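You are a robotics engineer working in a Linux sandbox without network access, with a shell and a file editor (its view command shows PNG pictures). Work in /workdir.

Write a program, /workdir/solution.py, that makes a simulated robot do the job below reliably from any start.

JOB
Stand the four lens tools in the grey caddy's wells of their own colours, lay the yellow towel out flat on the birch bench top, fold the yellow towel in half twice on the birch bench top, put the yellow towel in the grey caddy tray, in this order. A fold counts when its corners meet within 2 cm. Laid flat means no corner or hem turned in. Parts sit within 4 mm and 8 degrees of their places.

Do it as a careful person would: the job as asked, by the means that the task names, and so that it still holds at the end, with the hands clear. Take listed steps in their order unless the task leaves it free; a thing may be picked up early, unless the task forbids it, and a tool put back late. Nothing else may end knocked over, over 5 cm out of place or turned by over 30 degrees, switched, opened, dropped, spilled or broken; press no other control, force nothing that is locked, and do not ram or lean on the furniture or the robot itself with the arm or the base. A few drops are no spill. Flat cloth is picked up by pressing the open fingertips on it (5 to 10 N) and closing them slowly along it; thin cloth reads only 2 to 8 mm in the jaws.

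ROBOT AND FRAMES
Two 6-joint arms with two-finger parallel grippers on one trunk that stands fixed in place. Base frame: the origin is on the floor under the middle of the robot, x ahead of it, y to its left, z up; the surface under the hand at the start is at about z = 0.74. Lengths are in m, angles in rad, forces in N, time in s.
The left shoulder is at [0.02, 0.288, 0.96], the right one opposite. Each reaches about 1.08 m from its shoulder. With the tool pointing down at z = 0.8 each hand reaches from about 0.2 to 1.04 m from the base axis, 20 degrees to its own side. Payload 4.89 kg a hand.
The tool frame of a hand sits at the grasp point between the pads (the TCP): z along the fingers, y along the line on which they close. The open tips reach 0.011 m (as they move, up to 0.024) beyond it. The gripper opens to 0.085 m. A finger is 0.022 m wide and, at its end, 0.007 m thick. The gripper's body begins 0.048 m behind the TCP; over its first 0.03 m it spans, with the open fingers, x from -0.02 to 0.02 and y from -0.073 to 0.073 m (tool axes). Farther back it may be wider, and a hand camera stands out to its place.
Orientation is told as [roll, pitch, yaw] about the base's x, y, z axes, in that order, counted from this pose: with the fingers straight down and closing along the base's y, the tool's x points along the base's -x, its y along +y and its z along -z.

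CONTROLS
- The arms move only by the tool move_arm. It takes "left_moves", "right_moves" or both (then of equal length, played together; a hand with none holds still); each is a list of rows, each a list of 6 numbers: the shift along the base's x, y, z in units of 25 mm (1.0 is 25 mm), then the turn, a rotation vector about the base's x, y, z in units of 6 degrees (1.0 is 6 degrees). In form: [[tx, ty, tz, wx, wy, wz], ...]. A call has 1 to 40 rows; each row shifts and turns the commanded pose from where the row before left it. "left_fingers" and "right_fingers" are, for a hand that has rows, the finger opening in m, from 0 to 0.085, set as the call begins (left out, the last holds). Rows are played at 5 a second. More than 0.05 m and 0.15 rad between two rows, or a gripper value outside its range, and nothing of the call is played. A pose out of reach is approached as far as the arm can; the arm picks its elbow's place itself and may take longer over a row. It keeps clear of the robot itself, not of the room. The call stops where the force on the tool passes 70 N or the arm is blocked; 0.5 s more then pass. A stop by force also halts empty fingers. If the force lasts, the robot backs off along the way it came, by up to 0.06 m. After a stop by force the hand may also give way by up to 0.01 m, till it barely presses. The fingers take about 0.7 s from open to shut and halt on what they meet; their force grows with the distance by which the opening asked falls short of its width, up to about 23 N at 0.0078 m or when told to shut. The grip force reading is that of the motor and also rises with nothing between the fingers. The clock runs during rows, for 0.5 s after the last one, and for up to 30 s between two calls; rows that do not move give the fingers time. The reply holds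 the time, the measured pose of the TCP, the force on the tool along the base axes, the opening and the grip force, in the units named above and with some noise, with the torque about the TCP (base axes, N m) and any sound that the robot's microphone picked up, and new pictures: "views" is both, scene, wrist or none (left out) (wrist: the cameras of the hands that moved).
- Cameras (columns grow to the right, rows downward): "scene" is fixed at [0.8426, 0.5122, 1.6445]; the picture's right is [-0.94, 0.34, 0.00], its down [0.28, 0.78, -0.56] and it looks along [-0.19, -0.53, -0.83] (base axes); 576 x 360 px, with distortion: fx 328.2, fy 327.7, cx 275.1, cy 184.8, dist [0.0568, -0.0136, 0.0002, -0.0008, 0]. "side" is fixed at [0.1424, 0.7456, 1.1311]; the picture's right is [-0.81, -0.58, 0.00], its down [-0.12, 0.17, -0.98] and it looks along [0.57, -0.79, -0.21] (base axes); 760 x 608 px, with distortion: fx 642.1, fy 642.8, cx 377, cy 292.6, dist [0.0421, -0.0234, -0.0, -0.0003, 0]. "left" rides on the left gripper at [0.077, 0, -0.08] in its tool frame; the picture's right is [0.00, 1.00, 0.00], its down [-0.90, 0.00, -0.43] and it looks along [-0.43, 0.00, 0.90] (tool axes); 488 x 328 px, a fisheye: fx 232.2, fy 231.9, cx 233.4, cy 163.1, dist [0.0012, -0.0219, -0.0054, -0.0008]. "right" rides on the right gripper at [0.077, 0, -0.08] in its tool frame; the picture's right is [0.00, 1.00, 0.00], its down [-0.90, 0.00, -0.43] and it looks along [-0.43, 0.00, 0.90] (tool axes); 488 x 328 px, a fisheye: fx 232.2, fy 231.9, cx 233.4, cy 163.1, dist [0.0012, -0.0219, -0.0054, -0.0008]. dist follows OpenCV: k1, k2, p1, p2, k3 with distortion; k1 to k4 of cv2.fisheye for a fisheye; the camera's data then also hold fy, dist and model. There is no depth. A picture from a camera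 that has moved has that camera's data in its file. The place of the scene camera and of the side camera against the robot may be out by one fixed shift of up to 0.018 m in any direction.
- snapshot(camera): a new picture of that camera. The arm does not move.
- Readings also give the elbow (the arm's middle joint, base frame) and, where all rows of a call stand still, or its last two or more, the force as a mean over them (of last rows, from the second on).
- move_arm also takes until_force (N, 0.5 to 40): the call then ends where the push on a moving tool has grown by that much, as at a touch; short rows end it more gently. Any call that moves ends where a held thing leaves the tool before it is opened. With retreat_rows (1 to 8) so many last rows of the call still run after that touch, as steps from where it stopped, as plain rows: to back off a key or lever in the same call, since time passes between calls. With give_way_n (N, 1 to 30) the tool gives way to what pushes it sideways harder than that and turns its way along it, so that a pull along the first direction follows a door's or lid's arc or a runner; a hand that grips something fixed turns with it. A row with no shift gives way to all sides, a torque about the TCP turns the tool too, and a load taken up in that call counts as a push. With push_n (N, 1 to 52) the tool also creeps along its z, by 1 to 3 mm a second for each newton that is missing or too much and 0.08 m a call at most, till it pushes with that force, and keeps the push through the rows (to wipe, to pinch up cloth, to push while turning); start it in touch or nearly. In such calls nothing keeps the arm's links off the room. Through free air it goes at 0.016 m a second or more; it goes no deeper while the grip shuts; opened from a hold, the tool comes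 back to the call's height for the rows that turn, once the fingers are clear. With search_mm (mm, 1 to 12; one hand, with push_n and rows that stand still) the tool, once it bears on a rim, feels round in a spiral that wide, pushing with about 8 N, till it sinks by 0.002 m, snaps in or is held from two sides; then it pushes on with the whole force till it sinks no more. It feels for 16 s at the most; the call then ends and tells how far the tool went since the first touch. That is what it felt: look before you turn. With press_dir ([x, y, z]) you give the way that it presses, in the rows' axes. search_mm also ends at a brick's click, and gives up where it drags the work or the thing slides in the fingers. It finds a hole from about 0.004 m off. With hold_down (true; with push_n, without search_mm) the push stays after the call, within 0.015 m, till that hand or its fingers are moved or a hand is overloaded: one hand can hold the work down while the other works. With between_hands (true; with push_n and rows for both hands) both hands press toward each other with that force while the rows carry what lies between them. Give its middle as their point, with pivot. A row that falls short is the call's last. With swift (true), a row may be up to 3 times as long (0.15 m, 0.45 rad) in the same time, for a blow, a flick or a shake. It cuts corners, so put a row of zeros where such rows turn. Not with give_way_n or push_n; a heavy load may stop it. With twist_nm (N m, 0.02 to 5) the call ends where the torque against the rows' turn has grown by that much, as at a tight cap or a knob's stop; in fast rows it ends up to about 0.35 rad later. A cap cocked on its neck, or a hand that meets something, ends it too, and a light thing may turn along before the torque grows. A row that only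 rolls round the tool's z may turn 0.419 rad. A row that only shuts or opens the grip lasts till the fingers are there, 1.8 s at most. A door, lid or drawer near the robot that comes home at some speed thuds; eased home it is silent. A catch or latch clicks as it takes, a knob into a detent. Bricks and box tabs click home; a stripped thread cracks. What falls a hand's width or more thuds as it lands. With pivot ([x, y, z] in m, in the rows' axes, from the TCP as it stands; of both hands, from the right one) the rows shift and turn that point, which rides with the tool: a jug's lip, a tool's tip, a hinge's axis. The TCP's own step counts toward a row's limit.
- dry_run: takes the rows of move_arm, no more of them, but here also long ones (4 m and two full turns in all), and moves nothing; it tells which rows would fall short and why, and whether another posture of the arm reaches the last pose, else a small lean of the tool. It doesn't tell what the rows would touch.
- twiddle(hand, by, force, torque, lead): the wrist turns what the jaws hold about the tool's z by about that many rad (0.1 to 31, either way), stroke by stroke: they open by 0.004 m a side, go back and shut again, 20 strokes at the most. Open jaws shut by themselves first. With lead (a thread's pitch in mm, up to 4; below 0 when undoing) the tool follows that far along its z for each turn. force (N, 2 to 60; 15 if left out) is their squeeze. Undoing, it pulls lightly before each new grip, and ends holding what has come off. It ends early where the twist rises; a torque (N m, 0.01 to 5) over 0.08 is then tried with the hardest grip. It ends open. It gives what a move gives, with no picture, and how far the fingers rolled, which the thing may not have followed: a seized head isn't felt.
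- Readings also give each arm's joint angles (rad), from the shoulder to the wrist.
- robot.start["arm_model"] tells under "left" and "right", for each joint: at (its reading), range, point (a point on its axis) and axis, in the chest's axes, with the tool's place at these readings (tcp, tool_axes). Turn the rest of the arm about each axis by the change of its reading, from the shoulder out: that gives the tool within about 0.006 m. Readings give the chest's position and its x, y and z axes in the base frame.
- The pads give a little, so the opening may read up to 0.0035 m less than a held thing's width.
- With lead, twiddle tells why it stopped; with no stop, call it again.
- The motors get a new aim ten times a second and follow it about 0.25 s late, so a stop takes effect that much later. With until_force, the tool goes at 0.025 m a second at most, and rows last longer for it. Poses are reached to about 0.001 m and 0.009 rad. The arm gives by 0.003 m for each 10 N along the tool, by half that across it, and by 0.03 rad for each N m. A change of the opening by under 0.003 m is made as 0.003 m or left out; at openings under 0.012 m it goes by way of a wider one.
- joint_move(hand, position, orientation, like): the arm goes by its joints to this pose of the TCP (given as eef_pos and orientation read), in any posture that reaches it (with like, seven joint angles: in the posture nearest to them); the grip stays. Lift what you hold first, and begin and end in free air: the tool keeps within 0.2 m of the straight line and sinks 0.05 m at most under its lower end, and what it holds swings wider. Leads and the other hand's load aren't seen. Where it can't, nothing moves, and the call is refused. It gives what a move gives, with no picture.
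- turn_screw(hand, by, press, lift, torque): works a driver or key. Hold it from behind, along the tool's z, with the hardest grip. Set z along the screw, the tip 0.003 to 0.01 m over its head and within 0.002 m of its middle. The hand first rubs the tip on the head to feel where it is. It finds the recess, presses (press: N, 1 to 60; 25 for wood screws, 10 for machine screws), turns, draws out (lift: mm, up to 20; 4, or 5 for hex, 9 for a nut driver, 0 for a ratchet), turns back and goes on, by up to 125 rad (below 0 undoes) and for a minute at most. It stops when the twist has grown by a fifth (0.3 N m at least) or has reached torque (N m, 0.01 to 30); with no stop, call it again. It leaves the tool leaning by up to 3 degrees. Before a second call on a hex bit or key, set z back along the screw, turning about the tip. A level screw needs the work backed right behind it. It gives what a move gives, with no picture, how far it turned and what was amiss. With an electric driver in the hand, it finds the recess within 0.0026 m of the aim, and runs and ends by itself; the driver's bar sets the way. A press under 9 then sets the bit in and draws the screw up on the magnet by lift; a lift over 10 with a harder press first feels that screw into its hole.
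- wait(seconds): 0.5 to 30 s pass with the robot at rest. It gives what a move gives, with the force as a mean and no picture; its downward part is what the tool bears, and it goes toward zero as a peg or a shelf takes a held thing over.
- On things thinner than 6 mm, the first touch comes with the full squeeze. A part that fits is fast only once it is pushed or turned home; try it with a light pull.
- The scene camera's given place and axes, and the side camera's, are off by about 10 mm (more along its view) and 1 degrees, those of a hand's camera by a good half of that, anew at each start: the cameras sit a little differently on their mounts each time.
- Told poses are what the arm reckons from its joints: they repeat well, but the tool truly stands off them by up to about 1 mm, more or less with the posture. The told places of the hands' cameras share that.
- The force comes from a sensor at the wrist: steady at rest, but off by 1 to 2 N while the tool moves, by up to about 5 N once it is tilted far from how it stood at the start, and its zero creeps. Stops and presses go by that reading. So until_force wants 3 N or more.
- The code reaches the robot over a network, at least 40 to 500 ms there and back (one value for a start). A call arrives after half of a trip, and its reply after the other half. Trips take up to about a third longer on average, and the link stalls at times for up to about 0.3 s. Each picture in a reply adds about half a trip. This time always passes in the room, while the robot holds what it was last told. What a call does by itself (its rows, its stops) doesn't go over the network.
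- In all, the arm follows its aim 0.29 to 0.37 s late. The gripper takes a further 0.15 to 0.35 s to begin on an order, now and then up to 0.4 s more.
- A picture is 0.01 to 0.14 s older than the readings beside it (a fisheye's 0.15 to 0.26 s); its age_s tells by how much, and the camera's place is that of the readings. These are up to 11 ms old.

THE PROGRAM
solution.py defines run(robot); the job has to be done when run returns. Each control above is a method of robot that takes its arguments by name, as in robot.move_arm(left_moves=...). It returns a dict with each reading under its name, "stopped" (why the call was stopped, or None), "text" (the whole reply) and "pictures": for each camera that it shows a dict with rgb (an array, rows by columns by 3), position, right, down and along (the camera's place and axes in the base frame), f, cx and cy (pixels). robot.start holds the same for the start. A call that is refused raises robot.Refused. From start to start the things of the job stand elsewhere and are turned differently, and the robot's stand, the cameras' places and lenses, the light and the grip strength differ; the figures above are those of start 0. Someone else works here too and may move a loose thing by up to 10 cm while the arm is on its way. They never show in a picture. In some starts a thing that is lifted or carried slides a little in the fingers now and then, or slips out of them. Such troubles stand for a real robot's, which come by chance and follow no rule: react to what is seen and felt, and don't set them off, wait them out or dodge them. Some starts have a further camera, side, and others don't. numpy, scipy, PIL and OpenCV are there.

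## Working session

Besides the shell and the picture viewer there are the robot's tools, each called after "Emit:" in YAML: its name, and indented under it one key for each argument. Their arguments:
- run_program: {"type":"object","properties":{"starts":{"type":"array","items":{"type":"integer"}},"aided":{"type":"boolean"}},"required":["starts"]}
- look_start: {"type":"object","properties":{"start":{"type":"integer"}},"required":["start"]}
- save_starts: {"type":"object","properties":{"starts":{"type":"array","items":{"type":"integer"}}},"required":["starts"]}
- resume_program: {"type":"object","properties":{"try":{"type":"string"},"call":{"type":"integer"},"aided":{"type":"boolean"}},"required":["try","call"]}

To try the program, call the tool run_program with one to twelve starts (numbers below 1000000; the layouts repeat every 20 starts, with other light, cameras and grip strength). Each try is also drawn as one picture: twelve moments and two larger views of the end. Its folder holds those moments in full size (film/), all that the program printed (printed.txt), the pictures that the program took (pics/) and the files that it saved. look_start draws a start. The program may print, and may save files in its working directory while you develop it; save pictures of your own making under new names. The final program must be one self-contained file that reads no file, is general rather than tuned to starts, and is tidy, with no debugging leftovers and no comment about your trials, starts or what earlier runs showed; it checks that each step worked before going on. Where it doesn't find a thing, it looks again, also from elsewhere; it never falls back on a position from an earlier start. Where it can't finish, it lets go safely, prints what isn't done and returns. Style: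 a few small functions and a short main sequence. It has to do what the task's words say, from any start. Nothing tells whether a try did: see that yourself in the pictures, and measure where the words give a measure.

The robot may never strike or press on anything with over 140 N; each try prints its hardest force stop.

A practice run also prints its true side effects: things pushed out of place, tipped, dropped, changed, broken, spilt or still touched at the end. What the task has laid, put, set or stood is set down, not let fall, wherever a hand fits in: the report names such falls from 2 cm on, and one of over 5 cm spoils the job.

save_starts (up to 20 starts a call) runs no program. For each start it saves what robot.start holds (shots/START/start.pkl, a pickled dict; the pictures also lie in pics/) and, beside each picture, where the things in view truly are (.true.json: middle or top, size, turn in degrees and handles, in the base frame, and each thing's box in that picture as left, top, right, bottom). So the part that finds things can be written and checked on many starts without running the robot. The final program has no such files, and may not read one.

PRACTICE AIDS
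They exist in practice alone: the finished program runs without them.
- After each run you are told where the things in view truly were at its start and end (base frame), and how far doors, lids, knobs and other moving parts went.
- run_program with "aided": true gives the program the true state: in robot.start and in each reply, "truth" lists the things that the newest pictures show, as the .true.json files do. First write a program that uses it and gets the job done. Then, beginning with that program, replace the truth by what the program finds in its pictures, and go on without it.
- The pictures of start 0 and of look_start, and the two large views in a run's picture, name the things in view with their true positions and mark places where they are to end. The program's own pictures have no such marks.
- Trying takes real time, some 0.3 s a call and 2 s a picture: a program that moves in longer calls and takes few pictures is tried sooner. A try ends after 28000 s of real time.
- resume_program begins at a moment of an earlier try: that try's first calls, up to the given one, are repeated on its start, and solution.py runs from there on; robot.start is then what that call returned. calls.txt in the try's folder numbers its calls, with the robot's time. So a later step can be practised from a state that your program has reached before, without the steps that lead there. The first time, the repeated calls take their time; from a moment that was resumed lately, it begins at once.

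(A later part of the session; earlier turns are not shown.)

```bash
cd /workdir/dev; grep -nE "^(#(1[5-9]|2[0-6]) |pick|tools|inspect)" ../runs/030_start56/dbg.txt | head -20 | cut -c1-200; python3 - <<'E'
import pickle
L=pickle.load(open('../runs/030_start56/log.pkl','rb'))
last=None
for e in L:
    if e['tag']=='pic':
        for t in e['st'].get('truth') or []:
            if t['name']=='orange brush' and (t['centre'],t['tilt'])!=last: last=(t['centre'],t['tilt']); print(e['n'],last)
E
grep -n -B1 "^inspect" ../runs/030_start62/dbg.txt | head -2 | cut -c1-100;  grep -n -B1 "^inspect" ../runs/030_start69/dbg.txt | head -2 | cut -c1-100; grep -n -B1 "^inspect" ../runs/030_start66/dbg.txt | head -2 | cut -c1-100; grep -A12 -m1 "^pick blue" ../runs/030_start68/dbg.txt | cut -c1-170
```

```text
16:tools {'orange': (array([ 0.57282848, -0.27805715]), 0.7053207755088806), 'green': (array([ 0.55376121, -0.4217117 ]), 0.5530389547348022), 'blue': (array([ 0.52777292, -0.28357506]), 0.53094816207
18:pick orange -0.0 [0.5718, -0.2776] 0.6607877612113953 False
20:#15 t=47.2 r=72 18 R [0.5719, -0.2775, 0.794] [0, 0, 0] F[-0.1, -0.2, 0.4] w0.0364/0 {'until_force': 6}
21:#16 t=49.0 r=76 1 R [0.5718, -0.2775, 0.794] [0, 0, 0] F[0.1, 0.0, 0.7] w0.0196/23 {'views': 'wrist', 'right_fingers': 0.0}
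23:#17 t=50.7 r=78 3 R [0.5717, -0.2775, 0.8574] [0, 0, 0] F[-0.2, 0.2, -0.5] w0.0196/23 {}
24:#18 t=52.5 r=82 8 R [0.6692, -0.3682, 0.8568] [0, 0, 0] F[-0.1, 0.1, 0.1] w0.0000/18 {'views': 'wrist'} stopped in row 6 (right hand): the held thing left the tool; the commanded pose is now the me
26:#19 t=54.4 r=84 1 R [0.6696, -0.3686, 0.8567] [0, 0, 0] F[0.0, -0.2, 0.1] w0.0339/0 {'right_fingers': 0.034}
27:#20 t=55.6 r=85 1 R [0.6689, -0.368, 0.9] [0, 0, 0] F[-0.1, -0.2, 0.0] w0.0339/0 {}
28:#21 t=57.5 r=89 5 R [0.7135, -0.2993, 0.9798] [0, 0, 0] F[-0.3, -0.4, -0.1] w0.0339/0 {'views': 'wrist'}
29:#22 t=60.0 r=93 7 R [0.5239, -0.2971, 0.9005] [0, -25, 0] F[-1.1, -0.4, -0.8] w0.0339/0 {'views': 'wrist'}
30:inspect [0.0008, 0.0017, -0.0062] [0.0002, -0.0001, -0.0034]
32:#23 t=62.5 r=97 6 R [0.5533, -0.3793, 0.9393] [0, 0, 0] F[0.0, 0.0, 0.1] w0.0339/0 {'views': 'wrist'}
33:#24 t=65.2 r=101 7 R [0.5541, -0.1784, 0.9401] [0, 0, 0] F[-0.1, -0.2, 0.1] w0.0339/0 {'views': 'wrist'}
34:#25 t=67.8 r=106 6 R [0.5535, 0.0007, 0.9402] [0, 0, 0] F[0.1, -0.1, 0.1] w0.0339/0 {'views': 'wrist'}
35:#26 t=71.9 r=111 14 R [0.5742, -0.4991, 0.9404] [0, 0, 0] F[-0.2, 0.0, 0.1] w0.0339/0 {'views': 'wrist'}
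37:tools {'orange': (array([ 0.61181334, -0.32065347]), 0.4294869601726532), 'green': (array([ 0.55336734, -0.42175569]), 0.557516872882843), 'blue': (array([ 0.52719624, -0.28401171]), 0.516817331314
39:pick orange -0.0 [0.6082, -0.3177] 0.3174326419830322 False
47:inspect [0.0006, 0.0019, 0.0002] [0.0006, 0.0002, -0.0014]
54:tools {'orange': (array([ 0.61363048, -0.32089604]), 0.44815945625305176), 'green': (array([ 0.55425764, -0.42048988]), 0.5416075587272644), 'blue': (array([ 0.52767666, -0.28362394]), 0.5036635398
56:pick orange -0.0 [0.6085, -0.3181] 0.32670196890830994 False
1 ([0.574, -0.278, 0.781], 0)
18 ([0.609, -0.349, 0.75], 90)
81-#59 t=150.7 r=226 7 R [0.4729, -0.1989, 0.9012] [0, -25, 0] F[2.0, -1.2, 0.1] w0.0600/0 {'views':
82:inspect [-0.0009, 0.0015, 0.0066] [0.0017, 0.0004, 0.006]
80-#58 t=158.6 r=236 7 R [0.6223, -0.1966, 0.901] [0, -25, 0] F[-0.5, -0.8, 0.1] w0.0600/0 {'views':
81:inspect [-0.0011, 0.0017, 0.0109] [0.0011, 0.0, -0.0063]
78-#58 t=158.3 r=255 7 R [0.4721, -0.2983, 0.9001] [0, -25, 0] F[0.4, 0.7, -0.3] w0.0412/0 {'views':
79:inspect [-0.0011, 0.002, 0.0061] [0.0014, 0.0006, -0.0008]
pick blue -0.0 [0.6222, -0.183] 0.3754534423351288 False
#42 t=105.3 r=160 1 R [0.6229, -0.1833, 0.8805] [0, 0, 0] F[-0.7, 1.2, 0.2] w0.0481/0 {}
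#43 t=109.7 r=164 17 R [0.6226, -0.1832, 0.8003] [0, 0, 0] F[-0.6, 1.4, -0.3] w0.0481/0 {'until_force': 6}
#44 t=112.0 r=170 1 R [0.6225, -0.1832, 0.8003] [0, 0, 0] F[-0.9, 1.7, -0.2] w0.0317/28 {'views': 'wrist', 'right_fingers': 0.0}
carry blue 0 0.062
#45 t=113.8 r=173 3 R [0.6222, -0.1833, 0.8619] [0, 0, 0] F[-0.3, 0.6, -1.9] w0.0317/28 {}
#46 t=116.5 r=178 8 R [0.7393, -0.0662, 0.8622] [0, 0, 0] F[-0.2, 0.7, -0.8] w0.0317/28 {'views': 'wrist'}
   well [0.0003, 0.0] 0.9523574709892273
#47 t=118.2 r=182 3 R [0.7061, -0.0655, 0.8659] [0, 0, 0] F[0.1, 1.2, -0.8] w0.0317/28 {}
#48 t=121.3 r=188 16 R [0.7048, -0.0655, 0.8265] [0, 0, 0] F[-0.7, 0.3, 1.2] w0.0317/28 {'views': 'wrist', 'until_force': 4} stopped in row 11 (right hand): the force on 
   touch 0.0265 0.0175
#49 t=122.9 r=190 2 R [0.7068, -0.0669, 0.8298] [0, 0, 0] F[-1.0, 1.0, -0.6] w0.0317/28 {}
#50 t=124.4 r=195 8 R [0.7069, -0.0666, 0.8265] [0, 0, 0] F[0.2, 1.5, 0.2] w0.0317/28 {'views': 'wrist', 'until_force': 4} stopped in row 3 (right hand): the force on the
```

```bash
cd /workdir/dev; ls; wc -l p1_core.py p2_rig.py p3_tools.py p4_cloth.py e7.py; cat mk.sh; cat e7.py
```

```text
base.py
c1.py
c2.py
c3.py
c4.py
c5.py
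cstat.py
dbg.py
e1.py
e2.py
e3.py
e4.py
e5.py
e6.py
e7.py
fl.py
inhand.py
last.sh
mk.sh
mock.py
old
ov.sh
p1_core.py
p2_rig.py
p3_tools.py
p4_cloth.py
pstat.py
rounds.py
rstat.py
seq.py
show.py
st.py
t1.py
t2.py
t3.py
wstat.py
x1.py
x2.py
x3.py
x4.py
x5.py
x6.py
x7.py
xb.py
xc.py
zoom.py
  183 p1_core.py
  109 p2_rig.py
  275 p3_tools.py
  439 p4_cloth.py
   39 e7.py
 1045 total
#!/bin/bash
cd /workdir/dev; cat p1_core.py p2_rig.py p3_tools.py p4_cloth.py "$@" dbg.py > ../solution.py; python3 -m pyflakes ../solution.py 2>/dev/null || python3 -m py_compile ../solution.py


ROUNDS, LIMIT = 24, 380
PARAMS = {}
CHOICES = dict(sweep=(0.2,), wipe=(0.02,), height=(0.004,), release=(0.06,), along=(0.025,), inset=(0.012,), opening=(0.056,), low=(0.27, 0.32), end=(0.15,), drag=(5,), pad=(0.02,), over=(0.07,), spread=(0.005,), level=(0.003,), frame=(15,),
               edge1=(0, 1), bias1=(0.0,), inset1=(0.018,), opening1=(0.045,), force1=(7,), wipe1=(0.001, 0.03),
               bias2=(0.0,), inset_left=(0.026,), inset_right=(0.028,), opening2=(0.045,), again1=(0,), again2=(0.045,), mid=(0.012,), force2=(10,), wipe2=(0.001, 0.03), splay_left=(4,), splay_right=(28,),
               opening3=(0.035, 0.05), gap3=(0.005,), force3=(7,), lift3=(0.06,), wipe3=(0.015,))
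def P(name):
    return PARAMS[name]
def shuffle_params():
    PARAMS.update({k: v[RNG.integers(len(v))] for k, v in CHOICES.items()})
def check_time(rig):
    if rig.state["t"] > LIMIT: raise GiveUp("time")
def spread(rig, folds):
    t = rig.robot.truth.get("yellow towel")
    if not t: return None
    c = np.array(t["own_corners"]); d = sorted(round(1000 * np.linalg.norm(a - b)) for a, b in itertools.combinations(c, 2))
    return "TRUE", (d[:2] if folds == 1 else d), t["top_z"]
def finish(rig, bench, outline):
    outline = fold(rig, outline, 1, bench.spot + [0.04, 0.03])
    outline = outline if outline is None else fold(rig, outline, 2, bench.spot + [0.06, -0.09])
    return outline is not None and put_in_tray(rig, bench, outline)
def run(robot):
    global RNG
    RNG = np.random.default_rng(int(1e4 * abs(sum(robot.start["left_eef_pos"]) + 7 * sum(robot.start["right_eef_pos"]))) + SEED)
    shuffle_params()
    rig, rng = Rig(robot), np.random.default_rng(0)
    try:
        bench = survey(rig)
        stow_tools(rig, bench)
        keep("mounts", mounts=rig.mounts, caddy=bench.caddy)
        while True:
            check_time(rig)
            if finish(rig, bench, spread_towel(rig, bench, rng)):
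                break
    except GiveUp as e:
        dbg("GIVEUP", e)
SEED = 2
```

```bash
cd /workdir/dev; cat p1_core.py p2_rig.py
```

```text
"""Stow four lens tools in the caddy, spread the towel, fold it twice and lay it in the tray."""
import collections
import functools
import itertools

import cv2
import numpy as np
from scipy.optimize import least_squares
from scipy.spatial.transform import Rotation

TABLE = 0.74
DOWN = np.diag([-1.0, 1.0, -1.0])
SIDE = {"left": 1, "right": -1}
BOTH = ("left", "right")
CAMERA = np.array([0.077, 0, -0.08])  # in the tool frame
TRAVEL = 0.16  # height of the TCP at which the fingers pass over everything on the bench

# Profiles are (height, radius) in mm, the first `coloured` points of them in the tool's colour.
Tool = collections.namedtuple("Tool", "name profile coloured grip_height grip_width well_offset well_radius")
TOOLS = {
    "orange": Tool("orange brush", [(0, 10), (48, 10), (53, 6), (60, 5.5), (75, 7.5), (82, 6.5)],
                   3, 0.055, 0.020, -0.088, 14.5),
    "green": Tool("green swab tube", [(0, 13), (65, 13), (66, 13.5), (80, 13.5)], 2, 0.062, 0.027, -0.0362, 17.5),
    "blue": Tool("blue spray bottle", [(0, 16), (62, 16), (72, 9), (82, 9), (83, 6), (95, 6)],
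                 3, 0.060, 0.032, 0.084, 20.5),
    "red": Tool("red blower", [(0, 20), (20, 20), (40, 23), (55, 20.5), (66, 15), (75, 7), (77, 5), (112, 2)],
                7, 0.067, 0.046, 0.024, 25),
}
WELL_FLOOR, WELL_RIM = 0.003, 0.0265
TRAY_OFFSET = 0.142  # from the row of wells to the middle of the tray
TOWEL = 0.312


class GiveUp(Exception):
    """A step cannot be finished."""


def unit(v):
    return np.asarray(v, float) / max(np.linalg.norm(v), 1e-9)


def turn(axis, degrees):
    return Rotation.from_rotvec(unit(axis) * np.radians(degrees)).as_matrix()


def direction(degrees):
    return np.array([np.cos(np.radians(degrees)), np.sin(np.radians(degrees))])


def wrap(degrees, middle=0):
    return (degrees - middle + 180) % 360 - 180 + middle


def heading(v):
    return np.degrees(np.arctan2(v[1], v[0]))


def above(xy, height):
    return np.insert(np.asarray(xy, float)[..., :2], 2, TABLE + height, axis=-1)


def upright(yaw=0.0):
    return turn([0, 0, 1], yaw) @ DOWN


def yaw_of(rotation):
    return heading([rotation[1, 1], -rotation[0, 1]])


# ---------------------------------------------------------------- cameras

def balanced(rgb):
    """The picture's colours, scaled so that the birch top has its usual tint and a green of 1."""
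    rgb = cv2.GaussianBlur(rgb.astype(np.float32), (0, 0), 0.6) + 4
    warm, yellow = np.log(rgb[..., 0] / rgb[..., 1]), np.log(rgb[..., 1] / rgb[..., 2])
    wood = (abs(warm - 0.19) < 0.14) & (abs(yellow - 0.38) < 0.18) & (rgb[..., 1] > 50)
    if wood.sum() < 500:
        return rgb / 160
    tint = np.exp([np.median(warm[wood]) - 0.19, 0, 0.38 - np.median(yellow[wood])])
    return rgb / (tint * np.median(rgb[..., 1][wood])).astype(np.float32)


def colour_mask(rgb, colour):
    r, g, b = rgb[..., 0], rgb[..., 1], rgb[..., 2]
    tests = {
        "red": lambda: (r > 1.7 * g) & (g - b < 0.25 * (r - b)) & (r - g > 0.1),
        "orange": lambda: (r > 1.5 * g) & (g - b > 0.27 * (r - b)) & (r > 2.7 * b) & (r - g > 0.15),
        "green": lambda: (g > 1.2 * r) & (g > 1.2 * b) & (g - r > 0.05),
        "blue": lambda: (b > 1.5 * r) & (b > 1.2 * g) & (b - r > 0.1),
        "yellow": lambda: (g > 1.9 * b) & (r > g) & (r < 1.4 * g) & (g > 0.15),
        "wood": lambda: (r > 1.08 * g) & (r < 1.4 * g) & (g > 1.25 * b) & (g < 1.9 * b) & (g > 0.3),
    }
    return tests[colour]().astype(np.uint8)


def sample(image, pixels):
    flat = np.asarray(pixels, np.float32).reshape(-1, pixels.shape[-2], 2)
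    values = cv2.remap(image, flat, None, cv2.INTER_LINEAR)
    return values.reshape(pixels.shape[:-1] + image.shape[2:])


class View:
    """A hand camera's picture, its told place corrected by the mount's error."""

    def __init__(self, picture, mount):
        self.picture = picture
        told = np.array([picture[k] for k in ("right", "down", "along")], float)
        self.axes = Rotation.from_rotvec(mount[:3]).as_matrix() @ told
        self.place = np.array(picture["position"], float) + told.T @ mount[3:]
        self.lens = np.array([[picture["f"], 0, picture["cx"]], [0, picture["fy"], picture["cy"]], [0, 0, 1]])
        self.dist = np.array(picture["dist"], float)

    def rgb(self):
        return balanced(self.picture["rgb"])

    def clear(self):
        """Where nothing but wood or the towel shows."""
        mask = colour_mask(self.rgb, "wood") | colour_mask(self.rgb, "yellow")
        return cv2.morphologyEx(mask, cv2.MORPH_CLOSE, np.ones((7, 7)))

    def mask(self, colour):
        return cv2.GaussianBlur(colour_mask(self.rgb, colour).astype(np.float32), (0, 0), 0.6)

    def project(self, points):
        local = (np.asarray(points, float) - self.place) @ self.axes.T
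        radial = np.maximum(np.hypot(local[..., 0], local[..., 1]), 1e-9)
        angle = np.arctan2(radial, local[..., 2])
        bent = np.where(angle < 1.2, angle * np.polyval([*self.dist[::-1], 1], angle ** 2), 9)
        return local[..., :2] * (bent / radial)[..., None] * self.lens.diagonal()[:2] + self.lens[:2, 2]

    def rays(self, pixels):
        flat = cv2.fisheye.undistortPoints(np.asarray(pixels, float).reshape(-1, 1, 2), self.lens, self.dist)[:, 0]
        return np.c_[flat, np.ones(len(flat))] @ self.axes

    def hit(self, pixels, height):
        rays = self.rays(pixels)
        return self.place[:2] + rays[:, :2] * ((TABLE + height - self.place[2]) / rays[:, 2:])

    def blobs(self, colour, height):
        """Where patches of a colour would lie if they were at this height."""
        _, _, stats, centres = cv2.connectedComponentsWithStats(colour_mask(self.rgb, colour))
        centres = centres[1:][stats[1:, 4] >= 20]
        return [xy for xy in (self.hit(centres, height) if len(centres) else [])
                if np.linalg.norm(xy - self.place[:2]) < 1.6 * (self.place[2] - TABLE)]


def silhouette(view, profile, xy):
    """Points on the outline of an upright round thing, and the outward direction at each in the picture."""
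    profile = np.array(profile) / 1000
    heights = np.linspace(profile[0, 0], profile[-1, 0], 30)
    radii = np.interp(heights, *profile.T)
    angles = np.linspace(0, 2 * np.pi, 96, endpoint=False)
    outward = np.tile(np.c_[np.cos(angles), np.sin(angles), 0 * angles], (len(heights), 1))
    points = above(xy, 0) + outward * np.repeat(radii, 96)[:, None] + np.outer(np.repeat(heights, 96), [0, 0, 1])
    rays = points - view.place
    passing = view.place[:2] + rays[:, None, :2] * ((TABLE + heights - view.place[2]) / rays[:, 2:])[..., None]
    free = np.flatnonzero((np.linalg.norm(passing - xy, axis=2) - radii).min(axis=1) > -0.00003)
    free = free[np.unique(np.round(view.project(points[free]) / 2), axis=0, return_index=True)[1]]
    normals = view.project(points[free] + 0.001 * outward[free]) - view.project(points[free])
    return points[free], normals / (np.linalg.norm(normals, axis=1, keepdims=True) + 1e-9)


def slide(view, image, points, normals, span, step, merit):
    """The shift over the bench at which the image differs most between an outline's inside and outside."""
    steps = np.arange(-span, span + step / 2, step)
    shifts = np.array([(x, y, 0) for x in steps for y in steps])
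    pixels = view.project(points + shifts[:, None])
    scores = merit(sample(image, pixels - normals) - sample(image, pixels + normals)).mean(axis=1)
    return shifts[scores.argmax(), :2], float(scores.max())


def locate(view, colour, profile, xy, span, coloured=None):
    """A round thing's place near xy, and the share of its coloured outline that shows."""
    points, normals = silhouette(view, coloured or profile, xy)
    shift, share = slide(view, view.mask(colour), points, 2 * normals, span, 0.0012, lambda d: d)
    image = np.sqrt(view.rgb)
    image -= 0.7 * image.mean(axis=2, keepdims=True)
    for span, step in ((0.003, 0.0005), (0.0006, 0.00015)):
        shift += slide(view, image, *silhouette(view, profile, xy + shift), span, step,
                       lambda d: np.linalg.norm(d, axis=-1) ** 0.5)[0]
    return xy + shift, share


# ---------------------------------------------------------------- arms

def shoulder(hand):
    return np.array([0.06, 0.42 * SIDE[hand], 0.96])


def wrist_joints(hand, position, rotation):
    """The middles of the arm's last three joints, from the hand backward."""
    last = position - 0.242 * rotation[:, 2]
    reach = (last - shoulder(hand))[:2]
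    azimuth = heading(reach) + SIDE[hand] * np.degrees(np.arcsin(0.134 / max(np.linalg.norm(reach), 0.135)))
    normal = np.r_[direction(azimuth + 90), 0]
    middle = last - 0.1 * unit(np.cross(rotation[:, 2], normal))
    return [last, middle, middle + SIDE[hand] * 0.134 * normal]


def in_reach(hand, position, rotation, limit=0.805):
    return np.linalg.norm(wrist_joints(hand, position, rotation)[-1] - shoulder(hand)) < limit


def arms_apart(poses):
    """Whether the two hands, their cameras and their wrists keep clear of each other."""
    left, right = ([p - 0.07 * r[:, 2], p + r @ CAMERA, *wrist_joints(h, p, r)] for h, (p, r) in poses.items())
    return min(np.linalg.norm(a - b) for a in left for b in right) > 0.15


def leaned(hand, position, rotation, outward=None):
    """The pose, with the fingers pointed away from the shoulder as far as reaching it needs."""
    outward = position - shoulder(hand) if outward is None else outward
    for tilt in range(0, 75, 3):
        tilted = turn([outward[1], -outward[0], 0], tilt) @ rotation
        if in_reach(hand, position, tilted):
            break
    return position, tilted


def within_reach(now, paths):
    """The hands' poses in turn, with a leaning one put between two where the straight way is out of reach."""
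    for goals in zip(*paths.values()):
        goals = dict(zip(paths, goals))
        halfway = {h: ((now[h][0] + p) / 2, Rotation.from_matrix([now[h][1], r]).mean().as_matrix())
                   for h, (p, r) in goals.items()}
        if not all(in_reach(h, *pose, 0.81) for h, pose in halfway.items()):
            yield {h: leaned(h, *pose) for h, pose in halfway.items()}
        yield goals
        now = goals


class Rig:
    """The robot, moved by poses in the base frame, and what it last reported."""

    def __init__(self, robot):
        self.robot, self.state = robot, robot.start
        self.mounts = {hand: np.zeros(6) for hand in SIDE}

    def pose(self, hand):
        rotation = Rotation.from_euler("xyz", self.state[f"{hand}_orientation"]).as_matrix() @ DOWN
        return np.array(self.state[f"{hand}_eef_pos"], float), rotation

    def width(self, hand):
        return self.state[f"{hand}_gripper_width"]

    def holding(self, hand):
        return 0.001 < self.width(hand) < 0.05

    def rows(self, paths, step, spin):
        now, rows = {hand: self.pose(hand) for hand in paths}, {hand: [] for hand in paths}
        for goals in within_reach(now, paths):
            shifts = {h: goals[h][0] - now[h][0] for h in paths}
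            turns = {h: Rotation.from_matrix(goals[h][1] @ now[h][1].T).as_rotvec(degrees=True) for h in paths}
            count = int(max(max(np.linalg.norm(shifts[h]) / step, np.linalg.norm(turns[h]) / spin) for h in paths)) + 1
            for hand in paths:
                rows[hand] += [np.r_[shifts[hand] / 0.025, turns[hand] / 6] / count] * count
            now = goals
        return {hand: np.array(rows[hand]).tolist() for hand in paths}

    def play(self, rows, fingers=None, **options):
        if fingers is not None:
            options.update({f"{h}_fingers": float(fingers[h] if isinstance(fingers, dict) else fingers) for h in rows})
        self.state = self.robot.move_arm(**{f"{hand}_moves": rows[hand] for hand in rows}, **options)

    def move(self, paths, step=0.045, spin=8.2, rest=0, views="none", **options):
        """Lead each hand through its list of poses; tell whether all got to the last one."""
        rows = {hand: r + [[0] * 6] * rest for hand, r in self.rows(paths, step, spin).items()}
        count = len(next(iter(rows.values())))
        for first in range(0, count, 40):
            self.play({hand: r[first:first + 40] for hand, r in rows.items()},
                      views=views if first + 40 >= count else "none", **options)
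            if self.state["stopped"]:
                return False
        return all(np.linalg.norm(self.pose(hand)[0] - path[-1][0]) < 0.008 for hand, path in paths.items())

    def shift(self, hands, offset, **options):
        return self.move({hand: [(self.pose(hand)[0] + offset, self.pose(hand)[1])] for hand in hands}, **options)

    def grip(self, hands, opening, rows=1, **options):
        self.play({hand: [[0] * 6] * rows for hand in hands}, fingers=opening, **options)

    def view(self, hand):
        pictures = self.state.get("pictures") or {}
        if hand not in pictures:
            pictures = self.robot.snapshot(camera=hand)["pictures"]
        return View(pictures[hand], self.mounts[hand])

    def look(self, hand, *path, **options):
        self.move({hand: list(path)}, rest=2, views="wrist", **options)
        return self.view(hand)
```

```bash
cd /workdir/dev; cat p3_tools.py
```

```text
# ---------------------------------------------------------------- caddy

def well_place(caddy, colour):
    """The caddy is (x, y, angle): the middle of its row of wells and the direction toward its tray."""
    return caddy[:2] + TOOLS[colour].well_offset * np.array([-np.sin(caddy[2]), np.cos(caddy[2])])


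class Bench:
    """What was last seen on the bench: the caddy, the tools in and out of it, and the free work spot."""

    def __init__(self, caddy):
        self.caddy, self.stowed, self.loose, self.spot = caddy, set(), {}, caddy[:2] + [0.055, 0.34]

    def places(self, but=None):
        return {colour: self.loose.get(colour, well_place(self.caddy, colour)) for colour in TOOLS if colour != but}

    def tray(self):
        angle = np.degrees(self.caddy[2])
        return self.caddy[:2] + TRAY_OFFSET * direction(angle), angle


def see_well(view, colour, xy, span):
    radius = TOOLS[colour].well_radius
    return locate(view, colour, [(1000 * WELL_FLOOR, radius), (1000 * WELL_RIM, radius)], xy, span)


def foot_height(view, colour, xy, expected):
    """The height of the foot of a tool upright over xy, from where its colour ends; nan if it does not show."""
    top, radius = np.array(TOOLS[colour].profile[TOOLS[colour].coloured - 1]) / 1000
    heights = expected + np.arange(0.036, -0.046, -0.001)
    line = np.array([above(xy + radius * unit(view.place[:2] - xy), height + top) for height in heights])
    steps = np.correlate(sample(view.mask(colour), view.project(line)), np.r_[np.full(25, -1 / 25), np.full(7, 1 / 7)])
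    return heights[24 + steps.argmax()] if steps.max() > 0.6 else np.nan


def match_caddy(view):
    """The caddy's pose from at least three coloured patches spaced like its wells."""
    blobs = {colour: view.blobs(colour, 0.018) for colour in TOOLS}
    best, best_score = None, 2.0
    for a, b in itertools.combinations(TOOLS, 2):
        apart = TOOLS[b].well_offset - TOOLS[a].well_offset
        for p, q in itertools.product(blobs[a], blobs[b]):
            if abs(np.linalg.norm(q - p) / abs(apart) - 1) < 0.15:
                along = unit((q - p) / apart)
                caddy = np.r_[p - TOOLS[a].well_offset * along, np.arctan2(-along[0], along[1])]
                misses = [min([np.linalg.norm(xy - well_place(caddy, c)) for xy in blobs[c]] + [1]) for c in TOOLS]
                score = sum(max(0, 1 - miss / 0.015) for miss in misses)
                if score > best_score:
                    best, best_score = caddy, score
    return best


def find_caddy(rig, *first):
    for xy in (*first, (0.68, -0.25), (0.78, -0.3), (0.6, -0.1), (0.6, -0.45), (0.75, -0.05), (0.5, -0.25)):
        caddy = match_caddy(rig.look("right", leaned("right", above(xy, 0.24), upright())))
        if caddy is not None:
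            return caddy
    raise GiveUp("the caddy was not found")


def calibrate(rig, hand, caddy, stations):
    """Fit the hand camera's mount and the caddy's pose to views of the empty wells; tell if they agree."""
    pictures = [rig.look(hand, leaned(hand, above(caddy[:2] + offset, height), upright(yaw))).picture
                for offset, height, yaw in stations]

    def misfit(x):
        views = [View(picture, x[:6]) for picture in pictures]
        errors = [views[i].project(above(well_place(x[6:], colour), 0.016)) - pixel for i, colour, pixel in seen]
        return np.r_[np.ravel(errors), 20 * x[:3], 30 * x[3:6], (1 if hand == "right" else 1000) * (x[6:] - caddy)]

    fit = np.r_[rig.mounts[hand], caddy]
    for span in (0.028, 0.004):
        seen = []
        for (i, picture), colour in itertools.product(enumerate(pictures), TOOLS):
            view = View(picture, fit[:6])
            xy, share = see_well(view, colour, well_place(fit[6:], colour), span)
            if share > 0.7:
                seen.append((i, colour, view.project(above(xy, 0.016))))
        fit = least_squares(misfit, fit, loss="soft_l1" if span > 0.01 else "cauchy", f_scale=0.5, x_scale=0.01).x
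    dbg("calibrated", hand, len(seen), fit, np.median(abs(misfit(fit)[:-9])), abs(misfit(fit)[:-9]).max())  #D
    if len({i for i, _, _ in seen}) < len(stations) or np.median(abs(misfit(fit))) > 0.5:
        return None
    rig.mounts[hand] = fit[:6]
    return fit[6:]


def survey(rig):
    """Find the caddy and calibrate both hand cameras on its wells."""
    for _ in range(4):
        caddy = calibrate(rig, "right", find_caddy(rig), [((0.06, 0), 0.14, 0), ((0, 0.02), 0.16, -70),
                                                          ((0.05, 0), 0.25, 0), ((0, -0.02), 0.16, 80)])
        if caddy is not None:
            park(rig, "right")
            agreed = calibrate(rig, "left", caddy, [((0.06, 0.14), 0.22, 0), ((0.02, 0.1), 0.15, -45),
                                                    ((0.02, 0.08), 0.16, -100)])
            park(rig, "left")
            if agreed is not None:
                return Bench(caddy)
    raise GiveUp("the caddy's wells were not seen clearly")


def inspect_caddy(rig, bench):
    """Look again where the caddy stands and which tools are down in their wells."""
    rough = find_caddy(rig, bench.caddy[:2] + [0.06, 0])
    view = rig.look("right", (above(rough[:2] - [0.13, 0], TRAVEL), turn([0, 1, 0], -25) @ upright()))
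    seen = {colour: see_well(view, colour, well_place(rough, colour), 0.02)[0] for colour in TOOLS}
    fit = least_squares(lambda caddy: np.ravel([well_place(caddy, c) - xy for c, xy in seen.items()]), rough,
                        loss="soft_l1", f_scale=0.0005).x
    dbg("inspect", rough - bench.caddy, fit - bench.caddy)  #D
    bench.caddy = fit
    feet = {colour: foot_height(view, colour, well_place(fit, colour), 0.008) for colour in TOOLS}
    dbg("   feet", np.array(list(feet.values())))  #D
    bench.stowed = {colour for colour, foot in feet.items() if -0.005 < foot < WELL_RIM / 2}


def park(rig, hand):
    here, rotation = rig.pose(hand)
    path = [leaned(hand, above(here, TRAVEL), rotation)] if here[2] < TABLE + TRAVEL - 0.01 else []
    rig.move({hand: path + [(above([0.5, 0.48 * SIDE[hand]], 0.27), upright())]})


# ---------------------------------------------------------------- lens tools

@functools.cache
def hand_points(opening):
    """Points on the fingers, the gripper's body and the camera, in the tool frame."""
    half = opening / 2
    boxes = [((-0.011, 0.011), (half, half + 0.009), (0.0, 0.024)), ((-0.011, 0.011), (half, half + 0.015), (-0.02, 0.0)),
             ((-0.018, 0.018), (half, half + 0.032), (-0.05, -0.02)), ((-0.02, 0.02), (0, 0.068), (-0.078, -0.048)),
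             ((-0.055, 0.1), (0, 0.02), (-0.1, -0.072)), ((-0.04, 0.04), (0, 0.045), (-0.12, -0.078))]
    points = np.vstack([list(itertools.product(*[np.linspace(a, b, int((b - a) / 0.008) + 2) for a, b in box]))
                        for box in boxes])
    return np.vstack([points, points * [1, -1, 1]])


def clearance(points, places):
    """The least distance from any of the points to the tools standing at these places."""
    least = 0.1
    for colour, xy in places.items():
        profile = np.array(TOOLS[colour].profile) / 1000 + [WELL_FLOOR, 0]
        heights = points[:, 2] - TABLE
        aside = np.linalg.norm(points[:, :2] - xy, axis=1) - np.interp(heights, *profile.T)
        least = min(least, np.hypot(np.maximum(aside, 0), np.maximum(heights - profile[-1, 0], 0)).min())
    return least


def free_yaw(position, opening, others, liked):
    """The turn of the hand, near the one liked, that keeps it clear of the other tools on its way down."""
    points = hand_points(opening)
    return max(range(-105, 121, 15), key=lambda yaw: min(
        clearance(points @ upright(yaw).T + position, others), 0.012) - 0.00002 * abs(yaw - liked))


def see_tool(view, colour, xy, span):
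    tool = TOOLS[colour]
    return locate(view, colour, tool.profile, xy, span, tool.profile[:tool.coloured])


def spot_tool(view, colour, caddy):
    """The best sighting of a tool anywhere but at its well: (place, share of its outline seen)."""
    well = view.hit(view.project(above(well_place(caddy, colour), 0.016)), 0.035)[0]
    sightings = [see_tool(view, colour, xy, 0.022) for xy in view.blobs(colour, 0.035) if np.linalg.norm(xy - well) > 0.02]
    sightings = [s for s in sightings if np.linalg.norm(s[0] - well_place(caddy, colour)) > 0.025]
    return max(sightings, key=lambda s: s[1], default=(None, 0))


def find_tools(rig, bench):
    """Look round the caddy for the tools that are not in it."""
    best = {colour: (None, 0.25) for colour in TOOLS if colour not in bench.stowed}
    for i, offset in enumerate(((-0.1, -0.08), (-0.1, 0.12), (-0.1, 0.3), (-0.08, -0.2), (0.08, -0.05), (0.08, 0.2))):
        view = rig.look("right", leaned("right", above(bench.caddy[:2] + offset, 0.2), upright()))
        best = {colour: max(best[colour], spot_tool(view, colour, bench.caddy), key=lambda s: s[1]) for colour in best}
        if i > 0 and all(share > 0.4 for _, share in best.values()):
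            break
    dbg("tools", best)  #D
    bench.loose = {colour: xy for colour, (xy, _) in sorted(best.items(), key=lambda item: item[1][1] < 0.4) if xy is not None}


def anything_moved(view, bench):
    sightings = {colour: spot_tool(view, colour, bench.caddy) for colour in bench.loose}
    return any(share > 0.4 and np.linalg.norm(xy - bench.loose[c]) > 0.015 for c, (xy, share) in sightings.items())


def release_tool(rig, colour):
    rig.grip(["right"], TOOLS[colour].grip_width + 0.014)
    position, rotation = rig.pose("right")
    rig.move({"right": [(above(position, max(TRAVEL, position[2] - TABLE)), rotation)]})


def pick_tool(rig, bench, colour):
    """Take the tool from above; tell whether it is in the hand."""
    tool, xy = TOOLS[colour], bench.loose.pop(colour)
    opening = tool.grip_width + 0.016
    rotation = upright(free_yaw(above(xy, tool.grip_height), opening, bench.places(colour), 0))
    view = rig.look("right", (above(xy, TRAVEL - 0.015), rotation), fingers=opening)
    xy, share = see_tool(view, colour, xy, 0.012)
    dbg("pick", colour, yaw_of(rotation), xy, share, anything_moved(view, bench))  #D
    if share < 0.17 or anything_moved(view, bench):
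        return False
    rig.move({"right": [(above(xy, TRAVEL - 0.02), rotation)]})
    if rig.move({"right": [(above(xy, tool.grip_height), rotation)]}, step=0.005, until_force=6):
        rig.grip(["right"], 0.0, views="wrist")
        if 0.65 * tool.grip_width < rig.width("right") < tool.grip_width + 0.006:
            return True
    release_tool(rig, colour)
    return False


def carry_tool(rig, colour, goal, yaw, others):
    """Carry the tool over the others, with room for it to slide in the fingers; return the view from there."""
    tool, (here, rotation) = TOOLS[colour], rig.pose("right")
    rings = [(r / 1000 * np.cos(a), r / 1000 * np.sin(a), tool.grip_height - z / 1000 + slide)
             for z, r in tool.profile for a in np.arange(0, 6.28, 0.4) for slide in (0, 0.015, 0.03)]
    points = np.vstack([hand_points(tool.grip_width), rings])
    for height in tool.grip_height + np.arange(0.062, 0.16, 0.012):
        if all(clearance(points @ upright(angle).T + above(xy, height), others) > 0.006
               for *xy, angle in np.linspace([*here[:2], yaw_of(rotation)], [*goal, yaw], 25)):
            break
    dbg("carry", colour, yaw, height - tool.grip_height)  #D
    rig.move({"right": [(above(here, height), rotation)]}, step=0.03)
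    return rig.look("right", (above(goal, height), upright(yaw)), step=0.03)


def touch_down(rig, colour, xy):
    """Lower the held tool over xy until it touches; return the height of its foot."""
    here, rotation = rig.pose("right")
    rotation, grip_height = upright(yaw_of(rotation)), TOOLS[colour].grip_height
    rig.move({"right": [(above(place, here[2] - TABLE + 0.004), rotation) for place in (here, xy)]}, step=0.02)
    rig.move({"right": [(above(xy, grip_height - 0.003), rotation)]}, step=0.0045, until_force=4, views="wrist")
    expected = rig.pose("right")[0][2] - TABLE - grip_height
    seen = foot_height(rig.view("right"), colour, xy, expected)
    dbg("   touch", expected, seen)  #D
    return np.fmin(seen, expected)


def lower_into(rig, colour, well):
    """Lower the held tool into its well, feeling round for the opening where its foot meets the rim."""
    axes = rig.pose("right")[1][:2, :2]
    lattice = [0.0016 * np.array([i + j / 2, 0.87 * j]) for i in range(-4, 5) for j in range(-2, 3)]
    for offset in sorted(lattice, key=lambda o: o[0] ** 2 + 2 * o[1] ** 2)[:23]:
        if not rig.holding("right"):
            return False
        if touch_down(rig, colour, well + axes @ offset) < WELL_RIM / 2:
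            return True
    return False


def place_tool(rig, bench, colour):
    """Stand the held tool in its well, or else back where it was; tell whether it is in the well."""
    (origin, rotation), well = rig.pose("right"), well_place(bench.caddy, colour)
    tool, others = TOOLS[colour], bench.places(colour)
    yaw = free_yaw(above(well, tool.grip_height + WELL_FLOOR), tool.grip_width + 0.014, others, yaw_of(rotation))
    xy, share = see_well(carry_tool(rig, colour, well + 0.035 * direction(yaw), yaw, others), colour, well, 0.012)
    dbg("   well", xy - well, share)  #D
    if share > 0.7 and lower_into(rig, colour, xy):
        bench.stowed.add(colour)
    elif rig.holding("right"):
        carry_tool(rig, colour, origin[:2], yaw_of(rotation), others)
        touch_down(rig, colour, origin[:2])
    release_tool(rig, colour)
    return colour in bench.stowed


def stow_tools(rig, bench):
    for _ in range(8):
        find_tools(rig, bench)
        for colour in list(bench.loose):
            if not (pick_tool(rig, bench, colour) and place_tool(rig, bench, colour)):
                break
        inspect_caddy(rig, bench)
        if len(bench.stowed) == len(TOOLS):
            return
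    raise GiveUp("not in its well: " + ", ".join(TOOLS[c].name for c in TOOLS if c not in bench.stowed))
```

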